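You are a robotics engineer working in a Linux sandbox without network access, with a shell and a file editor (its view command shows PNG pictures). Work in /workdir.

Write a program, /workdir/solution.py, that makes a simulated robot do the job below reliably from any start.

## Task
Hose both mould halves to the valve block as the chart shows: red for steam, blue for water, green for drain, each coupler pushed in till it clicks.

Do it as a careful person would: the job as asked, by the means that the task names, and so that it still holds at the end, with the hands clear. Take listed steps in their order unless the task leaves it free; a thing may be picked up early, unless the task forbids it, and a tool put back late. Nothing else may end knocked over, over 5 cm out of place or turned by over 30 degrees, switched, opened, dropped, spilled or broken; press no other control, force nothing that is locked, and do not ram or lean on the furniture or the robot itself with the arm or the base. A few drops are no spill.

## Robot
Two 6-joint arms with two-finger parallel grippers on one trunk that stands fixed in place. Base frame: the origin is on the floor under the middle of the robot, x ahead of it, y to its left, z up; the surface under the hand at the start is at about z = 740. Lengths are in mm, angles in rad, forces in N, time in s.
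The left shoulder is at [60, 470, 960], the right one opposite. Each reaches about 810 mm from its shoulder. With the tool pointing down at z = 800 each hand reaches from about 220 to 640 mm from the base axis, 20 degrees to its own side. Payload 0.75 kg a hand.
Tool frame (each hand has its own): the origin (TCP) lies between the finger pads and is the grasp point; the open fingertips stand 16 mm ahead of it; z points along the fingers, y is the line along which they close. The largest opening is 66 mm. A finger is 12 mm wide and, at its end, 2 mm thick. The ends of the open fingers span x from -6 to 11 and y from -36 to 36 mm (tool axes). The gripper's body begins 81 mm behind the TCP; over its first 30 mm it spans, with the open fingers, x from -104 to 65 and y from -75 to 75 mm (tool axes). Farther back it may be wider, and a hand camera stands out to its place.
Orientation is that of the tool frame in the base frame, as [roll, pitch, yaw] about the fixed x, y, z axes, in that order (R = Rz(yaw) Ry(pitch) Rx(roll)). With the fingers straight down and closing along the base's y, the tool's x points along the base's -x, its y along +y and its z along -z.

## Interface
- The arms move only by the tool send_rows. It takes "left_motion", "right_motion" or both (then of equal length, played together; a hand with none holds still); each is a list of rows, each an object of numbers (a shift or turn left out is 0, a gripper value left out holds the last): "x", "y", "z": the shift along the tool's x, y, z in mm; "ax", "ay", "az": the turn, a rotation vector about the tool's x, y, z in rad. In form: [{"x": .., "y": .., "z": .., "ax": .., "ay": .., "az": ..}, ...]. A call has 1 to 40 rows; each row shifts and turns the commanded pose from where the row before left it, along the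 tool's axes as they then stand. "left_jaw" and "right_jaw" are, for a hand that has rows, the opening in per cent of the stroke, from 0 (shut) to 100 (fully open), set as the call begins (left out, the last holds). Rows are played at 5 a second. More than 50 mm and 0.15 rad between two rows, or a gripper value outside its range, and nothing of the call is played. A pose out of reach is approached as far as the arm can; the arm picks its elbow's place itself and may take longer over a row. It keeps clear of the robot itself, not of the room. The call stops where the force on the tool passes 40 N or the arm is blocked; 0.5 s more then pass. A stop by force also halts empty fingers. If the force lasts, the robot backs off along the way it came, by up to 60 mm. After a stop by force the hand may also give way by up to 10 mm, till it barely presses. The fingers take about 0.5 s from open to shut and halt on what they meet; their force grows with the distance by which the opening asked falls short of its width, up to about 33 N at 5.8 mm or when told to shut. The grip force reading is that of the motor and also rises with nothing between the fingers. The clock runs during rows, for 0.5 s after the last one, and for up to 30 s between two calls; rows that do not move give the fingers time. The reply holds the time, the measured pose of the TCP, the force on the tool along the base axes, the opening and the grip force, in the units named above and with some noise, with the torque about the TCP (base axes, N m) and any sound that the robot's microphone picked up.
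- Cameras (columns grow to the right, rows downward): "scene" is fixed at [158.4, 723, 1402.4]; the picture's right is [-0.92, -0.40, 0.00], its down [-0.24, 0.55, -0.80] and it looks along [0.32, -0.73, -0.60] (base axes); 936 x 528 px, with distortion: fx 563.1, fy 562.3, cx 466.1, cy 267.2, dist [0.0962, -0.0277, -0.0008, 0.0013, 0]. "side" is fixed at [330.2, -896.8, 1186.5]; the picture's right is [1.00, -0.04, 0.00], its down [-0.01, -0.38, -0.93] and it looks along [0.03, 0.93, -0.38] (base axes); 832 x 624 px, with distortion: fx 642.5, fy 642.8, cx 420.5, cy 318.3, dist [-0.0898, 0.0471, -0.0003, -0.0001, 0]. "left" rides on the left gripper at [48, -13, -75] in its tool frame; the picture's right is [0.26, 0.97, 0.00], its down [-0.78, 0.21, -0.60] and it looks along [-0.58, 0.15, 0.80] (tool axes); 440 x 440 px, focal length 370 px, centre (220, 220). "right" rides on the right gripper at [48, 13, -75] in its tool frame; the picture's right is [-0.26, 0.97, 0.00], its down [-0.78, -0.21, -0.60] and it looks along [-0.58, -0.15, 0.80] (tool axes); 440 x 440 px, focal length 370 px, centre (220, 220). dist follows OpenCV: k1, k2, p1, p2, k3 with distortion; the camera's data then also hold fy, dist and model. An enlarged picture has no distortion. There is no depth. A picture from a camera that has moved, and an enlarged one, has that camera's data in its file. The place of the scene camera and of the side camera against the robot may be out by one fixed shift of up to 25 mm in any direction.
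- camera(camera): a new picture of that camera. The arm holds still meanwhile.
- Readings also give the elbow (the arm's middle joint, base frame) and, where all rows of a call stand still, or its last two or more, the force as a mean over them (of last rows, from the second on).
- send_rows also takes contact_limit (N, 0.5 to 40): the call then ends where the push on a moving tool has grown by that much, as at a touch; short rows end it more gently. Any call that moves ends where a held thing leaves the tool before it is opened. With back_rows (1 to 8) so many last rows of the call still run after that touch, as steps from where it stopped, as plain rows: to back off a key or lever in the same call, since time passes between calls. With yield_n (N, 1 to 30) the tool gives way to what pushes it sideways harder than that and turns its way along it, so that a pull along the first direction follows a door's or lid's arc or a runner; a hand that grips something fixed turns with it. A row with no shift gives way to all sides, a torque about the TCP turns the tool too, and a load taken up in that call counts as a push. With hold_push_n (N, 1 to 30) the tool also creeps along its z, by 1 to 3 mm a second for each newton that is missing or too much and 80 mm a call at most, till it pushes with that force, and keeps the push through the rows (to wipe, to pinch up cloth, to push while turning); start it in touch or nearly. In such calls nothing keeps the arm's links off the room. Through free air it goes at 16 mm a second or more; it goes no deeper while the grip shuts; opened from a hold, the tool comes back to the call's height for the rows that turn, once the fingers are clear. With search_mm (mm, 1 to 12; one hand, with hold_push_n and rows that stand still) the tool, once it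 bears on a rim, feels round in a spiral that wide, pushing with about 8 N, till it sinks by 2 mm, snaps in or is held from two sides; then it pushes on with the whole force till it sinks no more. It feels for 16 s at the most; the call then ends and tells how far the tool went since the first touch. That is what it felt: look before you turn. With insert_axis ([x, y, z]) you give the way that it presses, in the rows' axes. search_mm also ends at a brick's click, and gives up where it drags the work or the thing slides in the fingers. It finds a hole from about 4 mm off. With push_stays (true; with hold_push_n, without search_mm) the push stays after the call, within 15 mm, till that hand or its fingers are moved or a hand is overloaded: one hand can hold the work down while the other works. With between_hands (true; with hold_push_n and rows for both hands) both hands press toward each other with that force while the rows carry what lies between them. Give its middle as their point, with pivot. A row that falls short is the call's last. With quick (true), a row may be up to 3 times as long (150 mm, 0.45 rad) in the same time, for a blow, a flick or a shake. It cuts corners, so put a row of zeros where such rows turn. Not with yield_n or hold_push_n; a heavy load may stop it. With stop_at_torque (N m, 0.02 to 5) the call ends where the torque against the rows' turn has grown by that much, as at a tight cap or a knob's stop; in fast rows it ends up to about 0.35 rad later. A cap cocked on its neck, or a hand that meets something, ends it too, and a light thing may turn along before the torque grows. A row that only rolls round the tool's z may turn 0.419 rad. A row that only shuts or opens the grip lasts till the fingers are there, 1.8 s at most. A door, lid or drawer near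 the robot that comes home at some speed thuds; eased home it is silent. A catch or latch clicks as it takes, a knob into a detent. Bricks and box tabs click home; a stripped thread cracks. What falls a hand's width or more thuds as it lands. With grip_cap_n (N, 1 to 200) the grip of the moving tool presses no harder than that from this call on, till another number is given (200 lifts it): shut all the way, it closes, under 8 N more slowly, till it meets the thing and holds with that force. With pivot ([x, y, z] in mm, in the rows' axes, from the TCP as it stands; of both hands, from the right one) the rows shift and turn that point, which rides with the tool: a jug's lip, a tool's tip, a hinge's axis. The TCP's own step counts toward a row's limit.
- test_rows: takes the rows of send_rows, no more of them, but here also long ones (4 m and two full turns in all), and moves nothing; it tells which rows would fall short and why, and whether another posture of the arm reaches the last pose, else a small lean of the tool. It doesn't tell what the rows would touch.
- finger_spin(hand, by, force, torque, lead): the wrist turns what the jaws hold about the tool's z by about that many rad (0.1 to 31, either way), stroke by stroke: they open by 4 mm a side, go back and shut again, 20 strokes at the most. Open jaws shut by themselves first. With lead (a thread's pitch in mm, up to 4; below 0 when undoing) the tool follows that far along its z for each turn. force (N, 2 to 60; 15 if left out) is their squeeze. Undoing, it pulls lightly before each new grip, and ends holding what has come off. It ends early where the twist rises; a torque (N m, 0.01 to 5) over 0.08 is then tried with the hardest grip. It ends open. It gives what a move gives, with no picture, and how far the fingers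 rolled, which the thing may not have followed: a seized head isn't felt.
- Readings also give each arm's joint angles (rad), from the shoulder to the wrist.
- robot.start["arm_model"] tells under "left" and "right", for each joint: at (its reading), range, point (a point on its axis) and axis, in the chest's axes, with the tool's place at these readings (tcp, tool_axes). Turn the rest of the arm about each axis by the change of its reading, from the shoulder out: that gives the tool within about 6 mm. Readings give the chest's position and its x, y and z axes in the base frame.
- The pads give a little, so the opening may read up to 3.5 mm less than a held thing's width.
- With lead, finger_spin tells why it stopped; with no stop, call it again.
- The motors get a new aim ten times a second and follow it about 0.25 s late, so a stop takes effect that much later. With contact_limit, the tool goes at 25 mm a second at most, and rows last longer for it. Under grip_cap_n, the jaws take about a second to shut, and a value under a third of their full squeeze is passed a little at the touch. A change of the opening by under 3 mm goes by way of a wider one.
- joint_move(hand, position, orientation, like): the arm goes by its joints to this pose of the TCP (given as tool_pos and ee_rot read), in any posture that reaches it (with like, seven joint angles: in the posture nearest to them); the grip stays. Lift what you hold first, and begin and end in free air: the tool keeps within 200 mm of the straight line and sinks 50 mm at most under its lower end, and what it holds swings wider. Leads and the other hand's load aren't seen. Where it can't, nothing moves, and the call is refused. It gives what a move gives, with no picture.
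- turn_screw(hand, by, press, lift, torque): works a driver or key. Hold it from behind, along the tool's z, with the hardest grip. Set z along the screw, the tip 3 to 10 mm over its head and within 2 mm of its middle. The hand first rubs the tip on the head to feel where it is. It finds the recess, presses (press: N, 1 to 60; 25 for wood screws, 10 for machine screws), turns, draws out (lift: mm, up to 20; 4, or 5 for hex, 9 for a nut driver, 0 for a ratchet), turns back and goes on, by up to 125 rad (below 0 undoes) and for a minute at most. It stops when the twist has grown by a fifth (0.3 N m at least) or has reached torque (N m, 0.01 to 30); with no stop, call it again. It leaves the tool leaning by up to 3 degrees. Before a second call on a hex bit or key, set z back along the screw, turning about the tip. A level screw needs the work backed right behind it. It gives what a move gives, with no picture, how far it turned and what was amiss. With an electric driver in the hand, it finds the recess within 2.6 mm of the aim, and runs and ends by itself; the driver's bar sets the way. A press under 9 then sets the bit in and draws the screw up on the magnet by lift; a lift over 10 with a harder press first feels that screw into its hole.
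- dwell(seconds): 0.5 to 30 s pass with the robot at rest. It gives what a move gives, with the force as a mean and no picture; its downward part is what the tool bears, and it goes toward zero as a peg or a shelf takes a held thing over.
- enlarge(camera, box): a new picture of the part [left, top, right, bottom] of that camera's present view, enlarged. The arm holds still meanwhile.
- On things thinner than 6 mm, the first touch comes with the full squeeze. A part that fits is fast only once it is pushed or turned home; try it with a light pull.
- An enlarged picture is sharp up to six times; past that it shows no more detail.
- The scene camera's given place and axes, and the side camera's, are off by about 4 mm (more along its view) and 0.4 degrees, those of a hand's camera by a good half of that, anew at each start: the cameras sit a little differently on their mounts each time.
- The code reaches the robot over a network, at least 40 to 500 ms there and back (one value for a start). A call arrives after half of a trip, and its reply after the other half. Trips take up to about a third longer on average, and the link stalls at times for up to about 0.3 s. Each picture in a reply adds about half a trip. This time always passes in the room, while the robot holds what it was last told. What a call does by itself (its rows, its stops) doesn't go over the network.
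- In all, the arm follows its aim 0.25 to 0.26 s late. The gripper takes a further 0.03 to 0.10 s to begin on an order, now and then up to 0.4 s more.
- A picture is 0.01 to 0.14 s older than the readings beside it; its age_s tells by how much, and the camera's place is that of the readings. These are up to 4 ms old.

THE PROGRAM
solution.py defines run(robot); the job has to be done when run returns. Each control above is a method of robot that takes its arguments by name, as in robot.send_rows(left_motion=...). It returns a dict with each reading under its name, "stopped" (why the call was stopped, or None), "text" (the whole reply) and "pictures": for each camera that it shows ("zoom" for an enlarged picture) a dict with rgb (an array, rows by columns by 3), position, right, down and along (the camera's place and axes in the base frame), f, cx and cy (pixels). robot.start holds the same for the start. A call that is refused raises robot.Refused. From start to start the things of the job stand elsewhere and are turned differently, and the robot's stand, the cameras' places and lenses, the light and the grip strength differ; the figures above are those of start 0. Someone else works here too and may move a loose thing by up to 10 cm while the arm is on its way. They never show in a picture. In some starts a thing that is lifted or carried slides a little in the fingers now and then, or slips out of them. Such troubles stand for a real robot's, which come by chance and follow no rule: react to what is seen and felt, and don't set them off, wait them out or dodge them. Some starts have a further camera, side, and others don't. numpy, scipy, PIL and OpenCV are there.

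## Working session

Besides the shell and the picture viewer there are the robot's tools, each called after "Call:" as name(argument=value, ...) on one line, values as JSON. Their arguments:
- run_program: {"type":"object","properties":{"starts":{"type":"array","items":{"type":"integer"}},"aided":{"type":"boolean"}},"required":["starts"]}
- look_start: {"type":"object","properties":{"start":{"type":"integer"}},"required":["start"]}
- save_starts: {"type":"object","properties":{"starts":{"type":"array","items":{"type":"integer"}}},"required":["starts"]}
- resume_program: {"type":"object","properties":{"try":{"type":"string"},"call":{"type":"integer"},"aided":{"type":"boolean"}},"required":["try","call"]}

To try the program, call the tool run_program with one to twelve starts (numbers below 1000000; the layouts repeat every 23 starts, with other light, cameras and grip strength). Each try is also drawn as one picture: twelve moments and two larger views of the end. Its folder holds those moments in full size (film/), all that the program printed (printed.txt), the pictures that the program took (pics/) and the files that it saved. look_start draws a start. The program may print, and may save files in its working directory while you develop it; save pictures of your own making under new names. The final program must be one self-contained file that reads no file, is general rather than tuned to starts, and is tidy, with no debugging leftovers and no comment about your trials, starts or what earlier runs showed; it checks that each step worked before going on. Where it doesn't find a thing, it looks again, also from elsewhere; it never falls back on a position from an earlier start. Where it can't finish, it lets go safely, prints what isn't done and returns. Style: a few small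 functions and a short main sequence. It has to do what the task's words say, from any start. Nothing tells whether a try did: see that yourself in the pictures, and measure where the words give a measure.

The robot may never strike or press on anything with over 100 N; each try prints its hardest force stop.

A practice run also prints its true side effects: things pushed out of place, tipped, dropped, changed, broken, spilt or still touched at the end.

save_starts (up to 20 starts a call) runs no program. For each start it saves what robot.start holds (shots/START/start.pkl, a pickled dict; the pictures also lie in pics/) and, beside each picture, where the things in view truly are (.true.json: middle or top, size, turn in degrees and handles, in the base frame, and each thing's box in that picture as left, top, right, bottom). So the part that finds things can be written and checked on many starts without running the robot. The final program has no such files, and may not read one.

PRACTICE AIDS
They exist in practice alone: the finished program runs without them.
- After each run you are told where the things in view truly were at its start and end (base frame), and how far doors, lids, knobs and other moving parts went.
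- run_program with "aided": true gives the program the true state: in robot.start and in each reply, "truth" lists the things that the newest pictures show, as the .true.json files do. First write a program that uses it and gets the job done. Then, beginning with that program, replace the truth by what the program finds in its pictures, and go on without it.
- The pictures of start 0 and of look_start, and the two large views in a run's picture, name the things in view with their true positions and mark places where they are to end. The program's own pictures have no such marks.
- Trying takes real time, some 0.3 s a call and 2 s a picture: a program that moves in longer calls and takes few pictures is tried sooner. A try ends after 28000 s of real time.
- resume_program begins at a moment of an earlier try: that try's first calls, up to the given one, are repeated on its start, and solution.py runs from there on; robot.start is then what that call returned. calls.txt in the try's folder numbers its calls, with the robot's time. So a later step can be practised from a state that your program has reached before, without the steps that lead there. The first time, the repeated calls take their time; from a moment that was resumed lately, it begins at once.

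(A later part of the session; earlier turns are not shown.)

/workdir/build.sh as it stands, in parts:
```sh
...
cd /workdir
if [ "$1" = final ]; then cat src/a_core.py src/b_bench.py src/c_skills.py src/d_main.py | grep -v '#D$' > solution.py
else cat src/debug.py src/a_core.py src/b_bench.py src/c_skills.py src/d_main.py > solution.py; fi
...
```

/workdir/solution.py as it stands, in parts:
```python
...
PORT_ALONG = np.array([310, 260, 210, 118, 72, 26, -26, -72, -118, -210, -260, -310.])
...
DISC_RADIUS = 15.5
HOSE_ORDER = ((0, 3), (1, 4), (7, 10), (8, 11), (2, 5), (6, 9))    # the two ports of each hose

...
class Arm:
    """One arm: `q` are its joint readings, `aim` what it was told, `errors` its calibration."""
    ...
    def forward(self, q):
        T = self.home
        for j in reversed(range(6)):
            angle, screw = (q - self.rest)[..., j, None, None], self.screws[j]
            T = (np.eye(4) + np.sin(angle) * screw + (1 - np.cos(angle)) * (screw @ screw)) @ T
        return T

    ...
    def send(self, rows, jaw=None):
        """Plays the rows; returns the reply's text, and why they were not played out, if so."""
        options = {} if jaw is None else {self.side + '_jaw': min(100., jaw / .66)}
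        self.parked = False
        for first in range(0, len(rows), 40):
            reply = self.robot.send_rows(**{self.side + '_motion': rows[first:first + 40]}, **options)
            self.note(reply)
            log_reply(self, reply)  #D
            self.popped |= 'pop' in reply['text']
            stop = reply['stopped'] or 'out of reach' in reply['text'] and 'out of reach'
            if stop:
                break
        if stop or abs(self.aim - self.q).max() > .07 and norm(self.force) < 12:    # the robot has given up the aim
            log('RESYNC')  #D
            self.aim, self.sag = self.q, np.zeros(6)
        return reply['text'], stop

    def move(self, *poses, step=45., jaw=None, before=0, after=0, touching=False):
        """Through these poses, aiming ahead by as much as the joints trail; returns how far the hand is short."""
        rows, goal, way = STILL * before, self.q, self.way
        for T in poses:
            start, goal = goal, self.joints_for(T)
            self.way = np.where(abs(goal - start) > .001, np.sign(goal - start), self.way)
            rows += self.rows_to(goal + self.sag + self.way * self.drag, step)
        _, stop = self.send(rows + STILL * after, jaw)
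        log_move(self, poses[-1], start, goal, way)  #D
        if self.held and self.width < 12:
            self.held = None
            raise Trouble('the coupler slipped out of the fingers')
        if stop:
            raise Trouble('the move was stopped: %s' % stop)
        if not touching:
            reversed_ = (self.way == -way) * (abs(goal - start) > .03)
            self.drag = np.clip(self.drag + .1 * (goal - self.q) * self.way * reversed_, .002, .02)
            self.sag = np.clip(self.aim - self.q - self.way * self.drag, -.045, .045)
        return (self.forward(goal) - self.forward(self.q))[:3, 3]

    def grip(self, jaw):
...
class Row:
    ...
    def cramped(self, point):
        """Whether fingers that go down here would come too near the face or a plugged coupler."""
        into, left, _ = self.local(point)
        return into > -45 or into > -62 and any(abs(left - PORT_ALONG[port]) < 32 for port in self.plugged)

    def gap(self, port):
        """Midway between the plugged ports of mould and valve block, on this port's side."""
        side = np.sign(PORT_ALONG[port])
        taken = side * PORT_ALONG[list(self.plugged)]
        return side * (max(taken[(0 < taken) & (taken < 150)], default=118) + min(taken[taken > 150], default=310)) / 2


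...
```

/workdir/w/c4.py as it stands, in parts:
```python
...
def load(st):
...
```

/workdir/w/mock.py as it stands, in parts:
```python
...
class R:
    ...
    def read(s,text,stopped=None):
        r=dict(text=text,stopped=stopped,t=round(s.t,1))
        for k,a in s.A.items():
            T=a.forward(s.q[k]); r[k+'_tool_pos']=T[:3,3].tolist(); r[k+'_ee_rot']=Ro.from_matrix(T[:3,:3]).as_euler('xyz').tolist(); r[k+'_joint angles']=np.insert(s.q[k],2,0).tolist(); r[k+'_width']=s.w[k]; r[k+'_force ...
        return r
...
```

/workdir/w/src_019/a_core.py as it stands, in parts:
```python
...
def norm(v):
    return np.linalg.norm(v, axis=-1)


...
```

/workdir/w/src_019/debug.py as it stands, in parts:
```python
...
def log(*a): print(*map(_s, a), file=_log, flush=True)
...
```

```bash
cd /workdir; python3 - <<'E'
import glob,re,numpy as np
for f in sorted(glob.glob('runs/01[2-9]_*/log.txt')):
    L=open(f).read().split('\n')
    for i,l in enumerate(L):
        m=re.search(r'lag \[([^]]*)\] F \[([^]]*)\]',l)
        if not m: continue
        lag=np.array(m[1].replace(',',' ').split(),float); F=np.array(m[2].replace(',',' ').split(),float)
        if abs(lag).max()>70 and np.linalg.norm(F)<12 and 'passed its' not in l:
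            print(f[5:-8],'PUSH' if L[i-1].startswith('PUSH') else '    ',l[:150])
E
```

```text
014_start1      l t 76.20 at [550.9 285.8 792.2] lag [  -6  -23   80  -68 -128   71] F [3.00, -1.50, 3.10] w 16.60 the left tool went since the first touch: [6.9, -0.
015_start1      l t 426.50 at [554.6  63.5 889.3] lag [ -8 -80  76  -6 -39   7] F [-0.2  0.2 -4.1] w 30.40
015_start4      r t 538.90 at [ 520.7 -103.   768.5] lag [ -38 -173  -69    2  261  -36] F [-1.8 -1.5  2.4] w 29.80 right hand out of reach, approached as far as the 
015_start4      r t 545.60 at [430.1 -72.6 971. ] lag [-16  20 -97  37  90 -65] F [ 2.6  4.  -2.5] w 66.00
015_start4      r t 548.70 at [ 293.7 -429.3  991.8] lag [ -18   67 -110  -21   97  -36] F [5.4 1.2 1.9] w 66.00
015_start5      l t 331.00 at [390.4 341.8 778.8] lag [-12   4  -7 -79   3  75] F [-5.1  0.7  3.1] w 3.00
015_start5      l t 332.10 at [384.  332.2 779.5] lag [  4 -11   1 -99   3  91] F [ 4.5 -1.8 -4.1] w 3.00
015_start6      l t 30.30 at [411.3 376.4 775.8] lag [-10   4   4 -95   1  95] F [-0.7  0.1 -0.4] w 25.80
015_start6      r t 207.50 at [488.6  11.5 897.4] lag [  4 -60  72  -4 -45   5] F [ 6.   6.5 -2.6] w 30.40
015_start6      r t 239.00 at [ 442.6 -215.4  790.7] lag [-78  16   0 -26  22   7] F [-8.   7.4  3.4] w 17.40
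015_start6      r t 240.10 at [ 453.3 -216.2  790.5] lag [-78  13   3 -31  20  10] F [-8.7  7.   2.5] w 17.40
015_start6      r t 251.20 at [ 447.9 -218.4  786.3] lag [-78  11  13 -39  17  22] F [-6.8  8.5  2.7] w 17.40
015_start6      r t 252.20 at [ 454.6 -218.2  791.1] lag [-82   9   3 -24  24   7] F [-8.6  7.7  2.9] w 17.40
015_start6      r t 253.10 at [ 462.2 -217.   793.1] lag [-80   4  12 -31   8  10] F [-8.8  7.3  1.7] w 17.40
015_start6      r t 254.80 at [ 466.7 -216.5  793.1] lag [-79   2  12 -36   6  24] F [-9.7  6.6  2.3] w 17.40
015_start6      r t 257.60 at [ 468.8 -217.3  788.7] lag [-84   8   0 -20  15   2] F [-7.6  8.8  2.7] w 17.40
015_start6 PUSH r t 260.80 at [ 476.6 -206.8  794.5] lag [-174   -2  -15  -74    7   21] F [-1.8  6.2 -1.4] w 17.40
015_start6      r t 264.10 at [ 428.3 -188.8  791.8] lag [-155  -13    7  -80    1   41] F [ 5.1  8.9 -4. ] w 17.40
015_start6      r t 265.00 at [ 421.5 -190.1  794.3] lag [-145  -13    8  -81    6   39] F [ 6.3  8.1 -4.9] w 17.40
015_start6      r t 266.10 at [ 423.8 -190.1  788.2] lag [-158   11   -8  -70    8   18] F [-7.  -1.6  2.5] w 17.40
015_start6      r t 267.50 at [ 440.2 -190.1  787.2] lag [-149    9  -18  -53    1   12] F [-9.5 -4.8  4.3] w 17.40
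015_start7      l t 348.20 at [305.9 441.8 994.9] lag [ 36  -4   5 -60  16  76] F [ 5.8 -0.5  2.4] w 66.00
015_start7      l t 433.90 at [341.  500.6 936.6] lag [ 25 -24   5 -77  20  83] F [ 7.2 -0.7  0.5] w 65.70
015_start7      l t 436.40 at [384.4 472.8 820.5] lag [   3  -13   17 -265   -6  253] F [1.8 0.  4. ] w 1.30
015_start7      l t 438.20 at [391.9 478.2 809.1] lag [ -11  -14   20 -343  -23  334] F [ 0.1 -0.3  3.3] w 1.30
015_start7      l t 439.30 at [406.1 481.9 794.5] lag [ -17  -11    9 -442  -35  430] F [-4.8 -0.9  3.3] w 1.30
015_start7      l t 440.30 at [401.4 482.5 780.3] lag [ -18  -11   24 -581  -44  562] F [ 0.3 -0.2  1.2] w 1.30
015_start7      l t 441.80 at [400.7 483.9 779.6] lag [ -18  -12   23 -544  -38  526] F [-0.4  0.3  0.9] w 26.40
015_start7      l t 443.60 at [414.9 485.4 776.3] lag [ -17  -10    9 -636  -53  625] F [-4.4 -1.2  3.6] w 26.40
015_start7      l t 445.00 at [416.9 487.9 762.6] lag [  -9  -11   15 -697  -63  682] F [-4.5  0.3  3. ] w 26.40
015_start7      l t 446.30 at [409.6 486.5 759.3] lag [  -9  -11   28 -717  -60  699] F [1.2 0.9 0.2] w 26.40
015_start7      l t 447.80 at [409.4 486.4 759.1] lag [  -9  -12   27 -737  -60  715] F [2.2 0.9 1.2] w 17.80
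015_start7      l t 449.60 at [398.1 482.1 790.8] lag [ -14  -37   21 -493  -50  473] F [ 6.4 -0.6 -3.8] w 17.80
015_start7      l t 498.80 at [300.2 444.7 995.4] lag [ 50  -7   2 -57  23  89] F [ 5.8 -1.2  1.8] w 66.00
015_start7      l t 550.60 at [303.3 444.2 993.6] lag [ 50  -3   1 -61  21 101] F [ 6.1 -0.2  1.8] w 66.00
015_start7      l t 566.80 at [304.6 448.3 996.2] lag [ 50  -8   4 -66  26  94] F [ 5.1 -1.9  1.2] w 65.70
015_start7      l t 594.60 at [301.2 449.3 996.7] lag [ 37  -5   6 -60  23  76] F [ 5.7 -0.6  1.3] w 65.30
015_start7      l t 610.40 at [301.4 452.1 996.6] lag [ 54  -3   0 -68  24  95] F [ 5.8 -0.7  1.1] w 66.00
015_start7      l t 630.10 at [303.2 452.5 997.5] lag [ 48  -6   0 -64  32  84] F [ 6.2 -0.9  1.6] w 66.00
015_start7      l t 645.70 at [303.2 454.6 998.3] lag [ 55  -4   3 -65  27  96] F [ 5.7 -1.2  0.4] w 66.00
015_start7      l t 690.10 at [297.7 445.6 992.9] lag [ 48  -4  -2 -56  23  83] F [ 5.1 -1.2  2. ] w 66.00
015_start8 PUSH r t 278.80 at [ 554.6 -176.4  785.7] lag [-136  -18  -29  -84  -57  -27] F [-1.5 -2.5  1.1] w 16.50 stopped in row 1 (right hand): the arm was blocked
015_start8 PUSH r t 280.70 at [ 554.7 -176.7  785.7] lag [-137  -22  -34  -83  -67  -34] F [-2.3 -1.   0.9] w 16.50 stopped in row 4 (right hand): the arm was blocked
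015_start8 PUSH r t 282.80 at [ 554.9 -176.6  785.5] lag [-138  -24  -44  -82  -71  -43] F [-3.5 -2.2  2. ] w 16.50 stopped in row 4 (right hand): the arm was blocked
015_start8 PUSH r t 300.20 at [ 552.8 -176.4  785.9] lag [-128  -17  -36  -80  -65  -12] F [4.3 5.2 2.7] w 16.50
015_start8 PUSH r t 301.10 at [ 552.9 -176.3  785.8] lag [-129  -21  -39  -80  -76  -19] F [-0.4  0.2  2.2] w 16.50
015_start8      r t 302.50 at [ 512.2 -136.5  785.2] lag [-77  -2  -2 -62 -57  -4] F [ 9.1 -0.7  3.4] w 16.50
015_start8 PUSH r t 303.80 at [427.5 -64.6 788.2] lag [-129  -23   22  -87  -72    0] F [ 5.6  5.2 -1. ] w 16.50
015_start8      r t 325.80 at [ 492.4 -140.5  781.7] lag [-135   -5  -39  -68  -52  -19] F [-9.6 -6.1  1.6] w 16.50
015_start8 PUSH r t 333.00 at [ 539.  -151.5  787.8] lag [-154   -9  -67  -62  -53  -16] F [-9.2 -3.6  0.9] w 16.50
015_start8      r t 338.90 at [ 493.7 -139.9  784.1] lag [-135    9  -58  -70  -46  -15] F [-10.5  -4.7   1.5] w 16.50
015_start8      r t 343.90 at [452.7 -44.2 901.6] lag [-111 -153  258  -91 -179   -3] F [-1.5 -1.7 -1.8] w 30.50
015_start8      r t 344.80 at [449.2 -50.  907.9] lag [ -52 -589  881 -134 -427 -296] F [ 4.6  5.  -3.1] w 66.00 right hand out of reach, approached as far as the arm
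015_start8      r t 346.90 at [459.8  -3.7 798.7] lag [ -80 -436  720 -181 -422 -137] F [-1.7 -0.4  3.2] w 1.20
015_start8      r t 349.20 at [482.1   9.6 777.6] lag [ -79 -438  797 -170 -482 -145] F [2.8 5.9 1.8] w 1.20 right hand out of reach, approached as far as the arm can
015_start8      r t 350.10 at [483.2   9.9 771. ] lag [ -81 -421  775 -172 -473 -145] F [1.3 2.  3.6] w 1.20
015_start8      r t 352.30 at [462.5 -15.6 758.3] lag [ -97 -336  562 -180 -376 -166] F [ 4.   6.7 -2.9] w 26.20
016_start5      l t 37.10 at [224.  125.5 825.4] lag [  28   87   51  -18 -136  -67] F [-0.6 -0.1  2.3] w 25.80 left hand out of reach, approached as far as the arm c
016_start5      l t 38.30 at [219.5 129.5 806.6] lag [  44  176   71  -26 -216  -95] F [ 0.1 -1.1  2.7] w 25.80 left hand out of reach, approached as far as the arm c
016_start5      l t 39.30 at [219.2 129.6 806.4] lag [  60  176   72  -34 -215  -96] F [1.  0.5 2.4] w 25.80 left hand out of reach, approached as far as the arm can:
016_start5      l t 40.70 at [218.9 130.  805.9] lag [  60  175   71  -36 -214  -85] F [ 0.5 -0.5  1.8] w 0.00
016_start5      l t 43.10 at [222.3 129.9 934.2] lag [  55   67  157  -22 -226  -84] F [ 0.9 -0.9 -4. ] w 30.00
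016_start5      l t 47.80 at [ 265.1  439.4 1044.6] lag [  46  150  111  -42 -258 -109] F [ 3.9 -2.4  2.2] w 66.10
016_start5      r t 62.70 at [ 213.3 -148.5  844.8] lag [  74   78  169  -74 -297 -290] F [ 3.   5.2 -1.6] w 25.80 right hand out of reach, approached as far as the a
016_start5      r t 64.10 at [ 205.  -149.5  829.7] lag [  97  190  179 -108 -379 -304] F [0.9 1.  3.3] w 25.80 right hand out of reach, approached as far as the arm 
016_start5      r t 65.10 at [ 204.9 -149.6  829.6] lag [  97  190  179 -108 -379 -304] F [0.8 0.9 2.4] w 25.80
016_start5      r t 66.50 at [ 202.4 -148.8  828.9] lag [  89  188  179 -107 -379 -302] F [-0.2  1.5  3.1] w 0.00
016_start5      l t 68.60 at [ 239.1  445.3 1142.2] lag [  53   79  160  -44 -243 -107] F [-3.4  0.5 -5. ] w 30.00
016_start5      r t 70.80 at [ 233.1 -147.1  950.4] lag [ 125   28  267  -77 -335 -309] F [ 0.2 -0.1 -4.4] w 30.00
016_start5      r t 73.80 at [ 198.5 -443.5 1071.2] lag [ -24  321   82  -53 -476 -456] F [2.8 1.6 2.9] w 66.10
016_start5      l t 75.80 at [303.5 355.9 993. ] lag [  44  166   90  -49 -243 -100] F [1.1 1.3 2.9] w 66.10
016_start5      l t 78.20 at [ 267.2  408.5 1044. ] lag [  56  147   69  -82 -218  -80] F [-6.   0.4 -3. ] w 66.10
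016_start5      l t 85.10 at [204.3 446.3 871.1] lag [ -35  529   37  -95 -578  -69] F [ 4.9 -1.8 -0.3] w 25.80 left hand out of reach, approached as far as the arm c
016_start5      l t 86.50 at [214.2 458.5 844.7] lag [ -24  581  -22 -120 -566  -46] F [ 0.3 -1.9  3.6] w 25.80
016_start5      l t 87.60 at [233.6 460.5 844.1] lag [  -4  534  -40 -117 -515  -30] F [-3.8  0.9 -0.1] w 25.80
016_start5      l t 89.00 at [235.4 460.9 844.3] lag [  -2  535  -39 -117 -507  -31] F [-2.7 -1.4  0.5] w 0.00
016_start5      l t 91.50 at [217.3 469.  995.1] lag [  16  241  183  -39 -454  -79] F [ 0.2 -1.6 -3.1] w 30.00
016_start5      r t 93.70 at [ 135.5 -430.1 1157.9] lag [-167  144   94 -134 -287 -608] F [ 1.2 -2.4 -5.4] w 30.00 right hand out of reach, approached as far as the a
016_start5      l t 96.10 at [ 271.2  450.1 1069.2] lag [  48  128  209  -33 -354  -69] F [-5.1  0.8 -3. ] w 66.10
016_start5      r t 98.50 at [ 340.7 -379.5  969.8] lag [ 111  239 -102  -55 -174 -271] F [1.3 0.5 3.5] w 66.10
016_start5      r t 101.10 at [ 384.3 -251.4  992. ] lag [ 122  117   17  -21 -179 -253] F [-5.9 -4.8 -1.5] w 66.10
016_start5      r t 103.60 at [ 325.3 -307.1 1026.4] lag [ 133  169  -70 -121  -75 -277] F [7.1 3.3 0.8] w 66.10
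016_start5      r t 111.60 at [ 264.7 -281.   837.5] lag [ -19  218  -13  -43 -225 -378] F [2.1 0.6 2.7] w 25.80
016_start5      r t 113.20 at [ 256.9 -304.8  802.4] lag [ -53  260  -76  -57 -196 -395] F [-0.2  2.1  3.4] w 25.80
016_start5      r t 114.30 at [ 268.3 -309.3  804. ] lag [ -39  258  -97  -38 -192 -393] F [-2.7 -2.4  0. ] w 25.80
016_start5      r t 115.70 at [ 269.9 -309.1  803.8] lag [ -37  256  -96  -35 -186 -395] F [-1.8 -1.8  1.3] w 0.00
016_start5      l t 117.90 at [ 253.1  452.6 1193.4] lag [  46   -9  331  -24 -338  -62] F [-4.1 -0.3 -5.5] w 30.00
016_start5      r t 120.30 at [ 257.5 -320.8  944.2] lag [ -43  183   16  -18 -255 -413] F [-0.5  0.1 -4. ] w 30.00
016_start5      l t 121.70 at [ 270.7  438.1 1089.8] lag [  41   86  261  -18 -369  -85] F [4.6 0.1 2.6] w 66.10
016_start5      r t 125.10 at [ 215.2 -457.2 1033.2] lag [  24  310  -59  -39 -309 -360] F [-0.4  1.9 -3.9] w 66.10
016_start7      r t 87.20 at [207.2  -4.  848.4] lag [  65   66  139  -80 -215 -332] F [0.5 1.6 2.5] w 26.10 right hand out of reach, approached as far as the arm can
016_start7      r t 88.50 at [200.4  -5.6 829.9] lag [  91  141  175 -111 -298 -362] F [-0.3  1.1  3.9] w 25.70 right hand out of reach, approached as far as the arm 
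016_start7      r t 89.50 at [200.4  -5.5 829.3] lag [  91  140  175 -111 -297 -362] F [ 0.  -0.3  3.8] w 25.70
016_start7      r t 91.00 at [200.4  -6.3 827.9] lag [  91  138  174 -111 -298 -363] F [-0.1  0.3  2.8] w 0.00
016_start7      r t 95.40 at [229.7  -9.5 949.6] lag [ 113   24  260  -96 -293 -379] F [-0.5  0.5 -3.6] w 30.00
016_start7      r t 99.00 at [ 123.3 -433.6 1071.5] lag [-184  580  -27 -120 -598 -684] F [0.7 0.7 3.7] w 66.00
016_start7      l t 111.40 at [226.9 539.6 824. ] lag [ -33  173   69  -10 -239   40] F [ 5.1  0.2 -3.1] w 26.10 left hand out of reach, approached as far as the arm 
016_start7      l t 112.50 at [226.8 539.6 823.9] lag [ -56  394   93  -43 -447   70] F [ 5.9  0.9 -2.3] w 26.10 left hand out of reach, approached as far as the arm 
016_start7      l t 113.50 at [225.7 542.4 823.8] lag [ -62  394   93  -58 -446   81] F [ 4.3  0.6 -1.7] w 26.10
016_start7      l t 115.00 at [225.2 543.  823.7] lag [ -60  393   93  -55 -447   77] F [ 4.5  1.5 -1.4] w 0.00
016_start7      l t 117.30 at [224.4 547.6 946.9] lag [ -40  131  186  -41 -288   65] F [ 1.6 -1.5 -4.2] w 30.00
016_start7      r t 120.00 at [ -10.6 -365.8 1228.3] lag [-1759  -119   420   -66   -48 -2300] F [-0.7 -2.9 -6.5] w 30.00
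016_start7      l t 123.70 at [ 303.8  445.3 1057.1] lag [ -28   58  225   -8 -236   47] F [-5.1  1.8 -3.6] w 66.00
016_start7      r t 126.30 at [ 243.6 -299.8 1040.1] lag [ -64  369  -53  -70 -348 -563] F [ 1.1 -0.1  4.1] w 66.00
016_start7      r t 129.00 at [ 295.  -204.5 1029.1] lag [  41  259  -31  -71 -267 -446] F [-5.2 -6.1 -2.7] w 66.00
016_start7      r t 131.70 at [ 239.1 -218.6 1074.4] lag [  57  299 -101 -196  -89 -505] F [-0.4  1.6 -4.8] w 66.00
016_start7      r t 141.30 at [ 154.2 -169.8  883.8] lag [-157  288   87  -86 -363 -612] F [0.9 0.7 3.5] w 26.10
016_start7      r t 143.00 at [ 141.6 -196.3  854.3] lag [-256  382   62 -135 -386 -609] F [0.8 1.4 3.5] w 26.10 right hand out of reach, approached as far as the arm
016_start7      r t 144.10 at [ 141.7 -197.4  853.9] lag [-265  382   60 -134 -386 -609] F [0.2 2.2 3. ] w 26.10
016_start7      r t 145.60 at [ 141.1 -198.8  852.8] lag [-265  382   56 -134 -385 -609] F [0.9 3.8 1.1] w 0.00
016_start7      l t 147.80 at [ 312.1  443.3 1170. ] lag [ -27  -27  308   -6 -231   49] F [-4.2  0.7 -5.3] w 30.00
016_start7      r t 150.30 at [ 110.5 -163.   999. ] lag [-186   65  341  -66 -350 -639] F [ 1.6 -0.8 -4.2] w 30.00
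016_start7      l t 151.80 at [ 304.2  440.2 1080.2] lag [ -26   21  271   -7 -251   59] F [ 5.2 -0.8  2.5] w 66.00
016_start7      r t 154.70 at [ 130.5 -440.2 1079. ] lag [-137  586    2 -129 -599 -609] F [0.5 0.3 1.9] w 66.00
019_start1 PUSH r t 643.00 at [542.6  -3.5 787.8] lag [-72  -4 -27 -28   9   6] F [-3.6 10.1 -1.3] w 16.60
019_start1 PUSH r t 644.50 at [548.8  -3.3 787.6] lag [-101    3  -24  -30    9    3] F [-1.  -2.9 -7.4] w 16.60 heard: snap stopped in row 5 (right hand): the arm wa
019_start4 PUSH r t 374.80 at [553.6   6.2 785.3] lag [-97   3 -21 -46  19  16] F [ 1.3  0.7 -7.5] w 17.30 heard: snap stopped in row 5 (right hand): the arm was bloc
019_start4      l t 589.90 at [469.  -55.6 790.5] lag [  6 -34  73  14 -43  -5] F [ 2.4 -2.9  2.5] w 2.20
019_start8      l t 748.30 at [472.4 -27.5 807.6] lag [  0 -49  91   8 -59  -9] F [-1.1  1.4  1.6] w 1.20
```

```bash
cd /workdir; for d in runs/019_*; do echo -n "${d:9}: "; grep 'HOSE GRIP' $d/log.txt | awk '{printf "%s/%d ", $4, $NF}'; echo; done; grep -n -B6 'HOSE GRIP' runs/019_start3/log.txt | grep -E 'PIC|HOSE' | head -12; ls runs/019_start3/k0[12]*
```

```text
start0: 0.23/196 0.34/70 0.41/189 0.48/210 0.16/203 0.04/189 0.81/112 0.34/63 0.39/77 0.47/70 0.08/196 0.12/49 
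start1: 0.08/196 0.05/196 0.31/210 0.03/49 0.03/49 0.06/196 0.08/196 0.41/77 0.65/98 0.05/196 0.07/196 0.46/21 0.37/28 
start10: 0.04/189 0.07/196 0.22/28 0.03/49 0.35/196 0.32/210 0.09/196 2.07/91 0.48/21 0.10/196 0.60/91 1.16/98 0.04/196 0.27/63 0.26/91 
start12: 0.36/203 0.05/196 0.57/217 0.04/196 0.06/196 0.06/196 0.04/189 0.06/196 0.38/21 0.37/105 0.25/133 0.18/105 0.23/126 0.26/126 0.40/140 0.37/98 
start2: 0.92/126 1.32/112 0.49/224 0.48/175 0.37/77 0.60/224 0.04/196 0.75/147 0.21/189 0.59/98 0.24/203 0.43/84 0.29/84 
start20: 0.08/196 0.06/196 0.09/196 0.25/203 0.04/189 0.06/196 0.07/196 0.41/77 0.48/126 0.06/196 0.04/196 
start3: 0.04/189 0.85/119 0.71/126 0.10/196 0.07/196 0.51/91 0.28/91 0.06/196 1.96/63 
start4: 0.06/196 0.04/196 0.04/196 0.07/196 0.33/196 0.09/196 0.07/196 0.06/196 0.31/28 0.17/42 
start5: 0.30/196 0.50/210 0.11/49 0.08/49 0.68/231 0.27/182 0.36/196 0.29/196 0.07/196 0.23/203 0.23/203 0.42/203 0.32/210 0.16/63 0.07/196 0.15/56 0.20/63 
start6: 0.20/196 0.09/189 0.53/217 0.18/189 0.40/168 0.37/196 0.26/203 0.12/56 0.02/49 0.05/196 0.51/91 0.36/91 0.09/196 0.41/203 0.18/196 0.95/98 0.25/63 0.56/126 0.01/119 0.33/133 0.26/56 0.44/140 0.33/56 0.04/49 0.88/119 0.16/49 1.27/49 
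start7: 0.05/196 0.39/217 0.17/189 0.19/189 0.54/217 0.02/49 0.06/196 0.30/210 0.29/189 0.51/217 0.31/182 0.44/175 
start8: 0.06/196 0.06/196 0.09/196 0.07/196 0.05/196 0.05/196 0.18/196 0.09/196 0.12/49 0.09/56 0.09/77 0.33/98 0.10/91 0.06/196 0.31/28 0.17/42 0.32/35 0.34/42 0.20/112 0.34/42 
18-PIC 2 hose
19-PIC 3 hose
20:HOSE GRIP left 0.04 [277.3  120.04 757.5 ] [ 0.  0. -1.] 189.00
186-PIC 18 hose
187-PIC 19 hose
188:HOSE GRIP left 0.85 [297.46 -24.84 757.5 ] [ 0.  0. -1.] 119.00
231-PIC 26 over
236-PIC 27 hose
237:HOSE GRIP left 0.71 [275.54 182.99 757.5 ] [ 0.  0. -1.] 126.00
444-PIC 52 hose
445-PIC 53 hose
446:HOSE GRIP right 0.10 [ 295.27 -327.99  757.5 ] [ 0.  0. -1.] 196.00
runs/019_start3/k010_lifted.jpg
runs/019_start3/k011_port.jpg
runs/019_start3/k012_over.jpg
runs/019_start3/k013_close.jpg
runs/019_start3/k014_above.jpg
runs/019_start3/k015_lifted.jpg
runs/019_start3/k016_port.jpg
runs/019_start3/k017_over.jpg
runs/019_start3/k018_hose.jpg
runs/019_start3/k019_hose.jpg
runs/019_start3/k020_gripped.jpg
runs/019_start3/k021_scene.jpg
runs/019_start3/k022_scene.jpg
runs/019_start3/k023_over.jpg
runs/019_start3/k024_over.jpg
runs/019_start3/k025_over.jpg
runs/019_start3/k026_over.jpg
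runs/019_start3/k027_hose.jpg
runs/019_start3/k028_gripped.jpg
runs/019_start3/k029_scene.jpg
```

```bash
cd /workdir; python3 - <<'E'
import glob,re,numpy as np
S={}
for f in sorted(glob.glob('runs/019_*/log.txt')):
    L=open(f).read().split('\n'); on=False
    for i,l in enumerate(L):
        if l.startswith('HOSE GRIP'): length=float(l.split()[-1])
        if l.startswith('STATE'): pass
        if 'gripped' in l: on=True; seq=[]; continue
        if on and l.startswith('   off'):
            m=re.search(r'F \[([^]]*)\] w (\S+)',L[i-1] if L[i-1][1]==' ' else L[i-2]); F=np.array(m[1].split(),float); w=float(m[2])
            if w>20:
                on=False; S.setdefault(len(seq),[]).append((f[9:-8],length,seq)); continue
            off=np.array(re.search(r'\[([^]]*)\]',l)[1].split(),float); seq.append((round(np.linalg.norm(off)),round(np.linalg.norm(F)),w))
for n in sorted(S):
    print('n',n,len(S[n]))
    if n>=8:
        A=np.array([s for _,_,s in S[n]]); print(' off max',A[:,:,0].max(0),'p90',np.percentile(A[:,:,0],90,axis=0)); print(' F max',A[:,:,1].max(0),'p90',np.percentile(A[:,:,1],90,axis=0), 'w',A[:,:,2].min())
    elif n:
        for s in S[n]: print('  ',*s)
E
```

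```text
n 0 31
n 1 1
   start7 189.0 [(4, 12, 0.0)]
n 2 2
   start0 70.0 [(26, 24, 6.0), (45, 4, 5.9)]
   start6 56.0 [(32, 32, 7.2), (39, 5, 5.2)]
n 3 11
   start0 63.0 [(26, 22, 7.5), (36, 5, 7.0), (5, 4, 7.0)]
   start1 77.0 [(23, 21, 7.4), (31, 7, 7.4), (5, 6, 7.4)]
   start1 98.0 [(26, 21, 7.0), (39, 7, 7.0), (8, 6, 7.0)]
   start10 91.0 [(30, 22, 7.2), (45, 9, 6.9), (8, 6, 6.9)]
   start10 98.0 [(29, 25, 8.8), (42, 6, 6.8), (7, 5, 6.8)]
   start10 63.0 [(31, 26, 7.5), (39, 10, 7.5), (5, 9, 7.2)]
   start20 77.0 [(25, 21, 7.6), (35, 8, 7.4), (5, 5, 7.4)]
   start3 91.0 [(28, 21, 6.1), (46, 8, 6.0), (10, 4, 6.0)]
   start6 98.0 [(29, 19, 9.3), (32, 39, 7.5), (8, 16, 7.5)]
   start6 119.0 [(26, 21, 10.4), (38, 2, 8.4), (9, 4, 8.4)]
   start6 49.0 [(29, 27, 11.9), (32, 3, 12.2), (4, 4, 12.2)]
n 4 2
   start5 49.0 [(17, 18, 5.7), (16, 29, 5.3), (45, 5, 5.7), (11, 4, 5.7)]
   start6 49.0 [(21, 15, 5.8), (20, 19, 5.8), (34, 40, 5.8), (21, 6, 5.8)]
n 8 28
 off max [17. 15.  7.  9. 10.  6.  7.  5.] p90 [7.3 8.3 5.  6.  6.3 5.  5.  4. ]
 F max [19. 12. 16. 16. 15. 19. 20.  6.] p90 [16.3  7.3  9.  15.  12.3 16.  17.3  5.3] w 5.2
n 9 100
 off max [15.  8.  7. 66. 13. 11.  6.  6.  7.] p90 [6.  4.1 5.  4.  7.  6.  5.  4.  5. ]
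 F max [19. 17. 17. 18. 17. 17. 16. 15. 14.] p90 [13.1 10.1  6.1  6.  15.  13.  11.1  4.   8. ] w 4.8
```

```bash
cd /workdir; python3 - <<'E'
import re
def sub(path, old, new, count=1):
    s=open(path).read()
    assert s.count(old)==count, (path, old, s.count(old))
    open(path,'w').write(s.replace(old,new))
A,B,C,D=['src/%s.py'%n for n in('a_core','b_bench','c_skills','d_main')]
# ---- core
sub(A,"HOSE_ORDER = ((0, 3), (1, 4), (7, 10), (8, 11), (2, 5), (6, 9))    # the two ports of each hose",
      "HOSE_ORDER = ((6, 9), (7, 10), (8, 11), (2, 5), (1, 4), (0, 3))    # the two ports of each hose, inner ones first")
sub(A,"""        if stop or abs(self.aim - self.q).max() > .07 and norm(self.force) < 12:    # the robot has given up the aim
            log('RESYNC')  #D
            self.aim, self.sag = self.q, np.zeros(6)
        return reply['text'], stop
""","""        if stop:
            self.drop_aim()
        return reply['text'], stop

    def drop_aim(self):
        \"\"\"The robot has given up its aim and holds the pose that it has.\"\"\"
        log('RESYNC')  #D
        self.aim, self.sag = self.q, np.zeros(6)
""")
sub(A,"""        if not touching:
            reversed_""","""        if norm((self.forward(self.aim) - self.forward(self.q))[:3, 3]) > 34 and norm(self.force) < 12:
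            self.drop_aim()
        elif not touching:
            reversed_""")
sub(A,"        return (self.forward(goal) - self.forward(self.q))[:3, 3]\n","        return norm((self.forward(goal) - self.forward(self.q))[:3, 3])\n")
# ---- bench
sub(B,"        return into > -45 or into > -62 and any(","        return into > -45 and abs(left) < 385 or into > -62 and any(")
s=open(B).read(); s=s[:s.index("    def gap(self, port):")]+'''    def outside(self, port):
        """A place along the row beyond all plugged hoses, on this port's side."""
        side = np.sign(PORT_ALONG[port])
        return side * (max([260, *side * PORT_ALONG[list(self.plugged)]]) + 115)
'''; open(B,'w').write(s)
E
python3 - <<'E'
import json,glob,numpy as np,importlib.util,os,pickle
os.chdir('/workdir/w/mock')
spec=importlib.util.spec_from_file_location('S','/workdir/solution.py'); S=importlib.util.module_from_spec(spec); spec.loader.exec_module(S)
class R: start=pickle.load(open('/workdir/shots/0/start.pkl','rb'))
A={k:S.Arm(R,k) for k in('left','right')}
v=[]
for f in glob.glob('/workdir/runs/019_*/moves.jsonl'):
    for l in open(f):
        m=json.loads(l); a=A[m['side']]
        if not m['stopped']: v.append(np.linalg.norm((a.forward(np.array(m['aim']))-a.forward(np.array(m['q'])))[:3,3]))
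v=np.array(v); print(len(v),np.percentile(v,[50,90,99,99.7]),np.sort(v)[-30:].round())
E
```

```text
5467 [ 6.29 12.96 23.1  29.69] [28. 28. 28. 28. 29. 29. 29. 29. 29. 29. 30. 30. 30. 30. 30. 30. 30. 31. 31. 32. 33. 34. 36. 37. 41. 41. 42. 43. 59. 67.]
```

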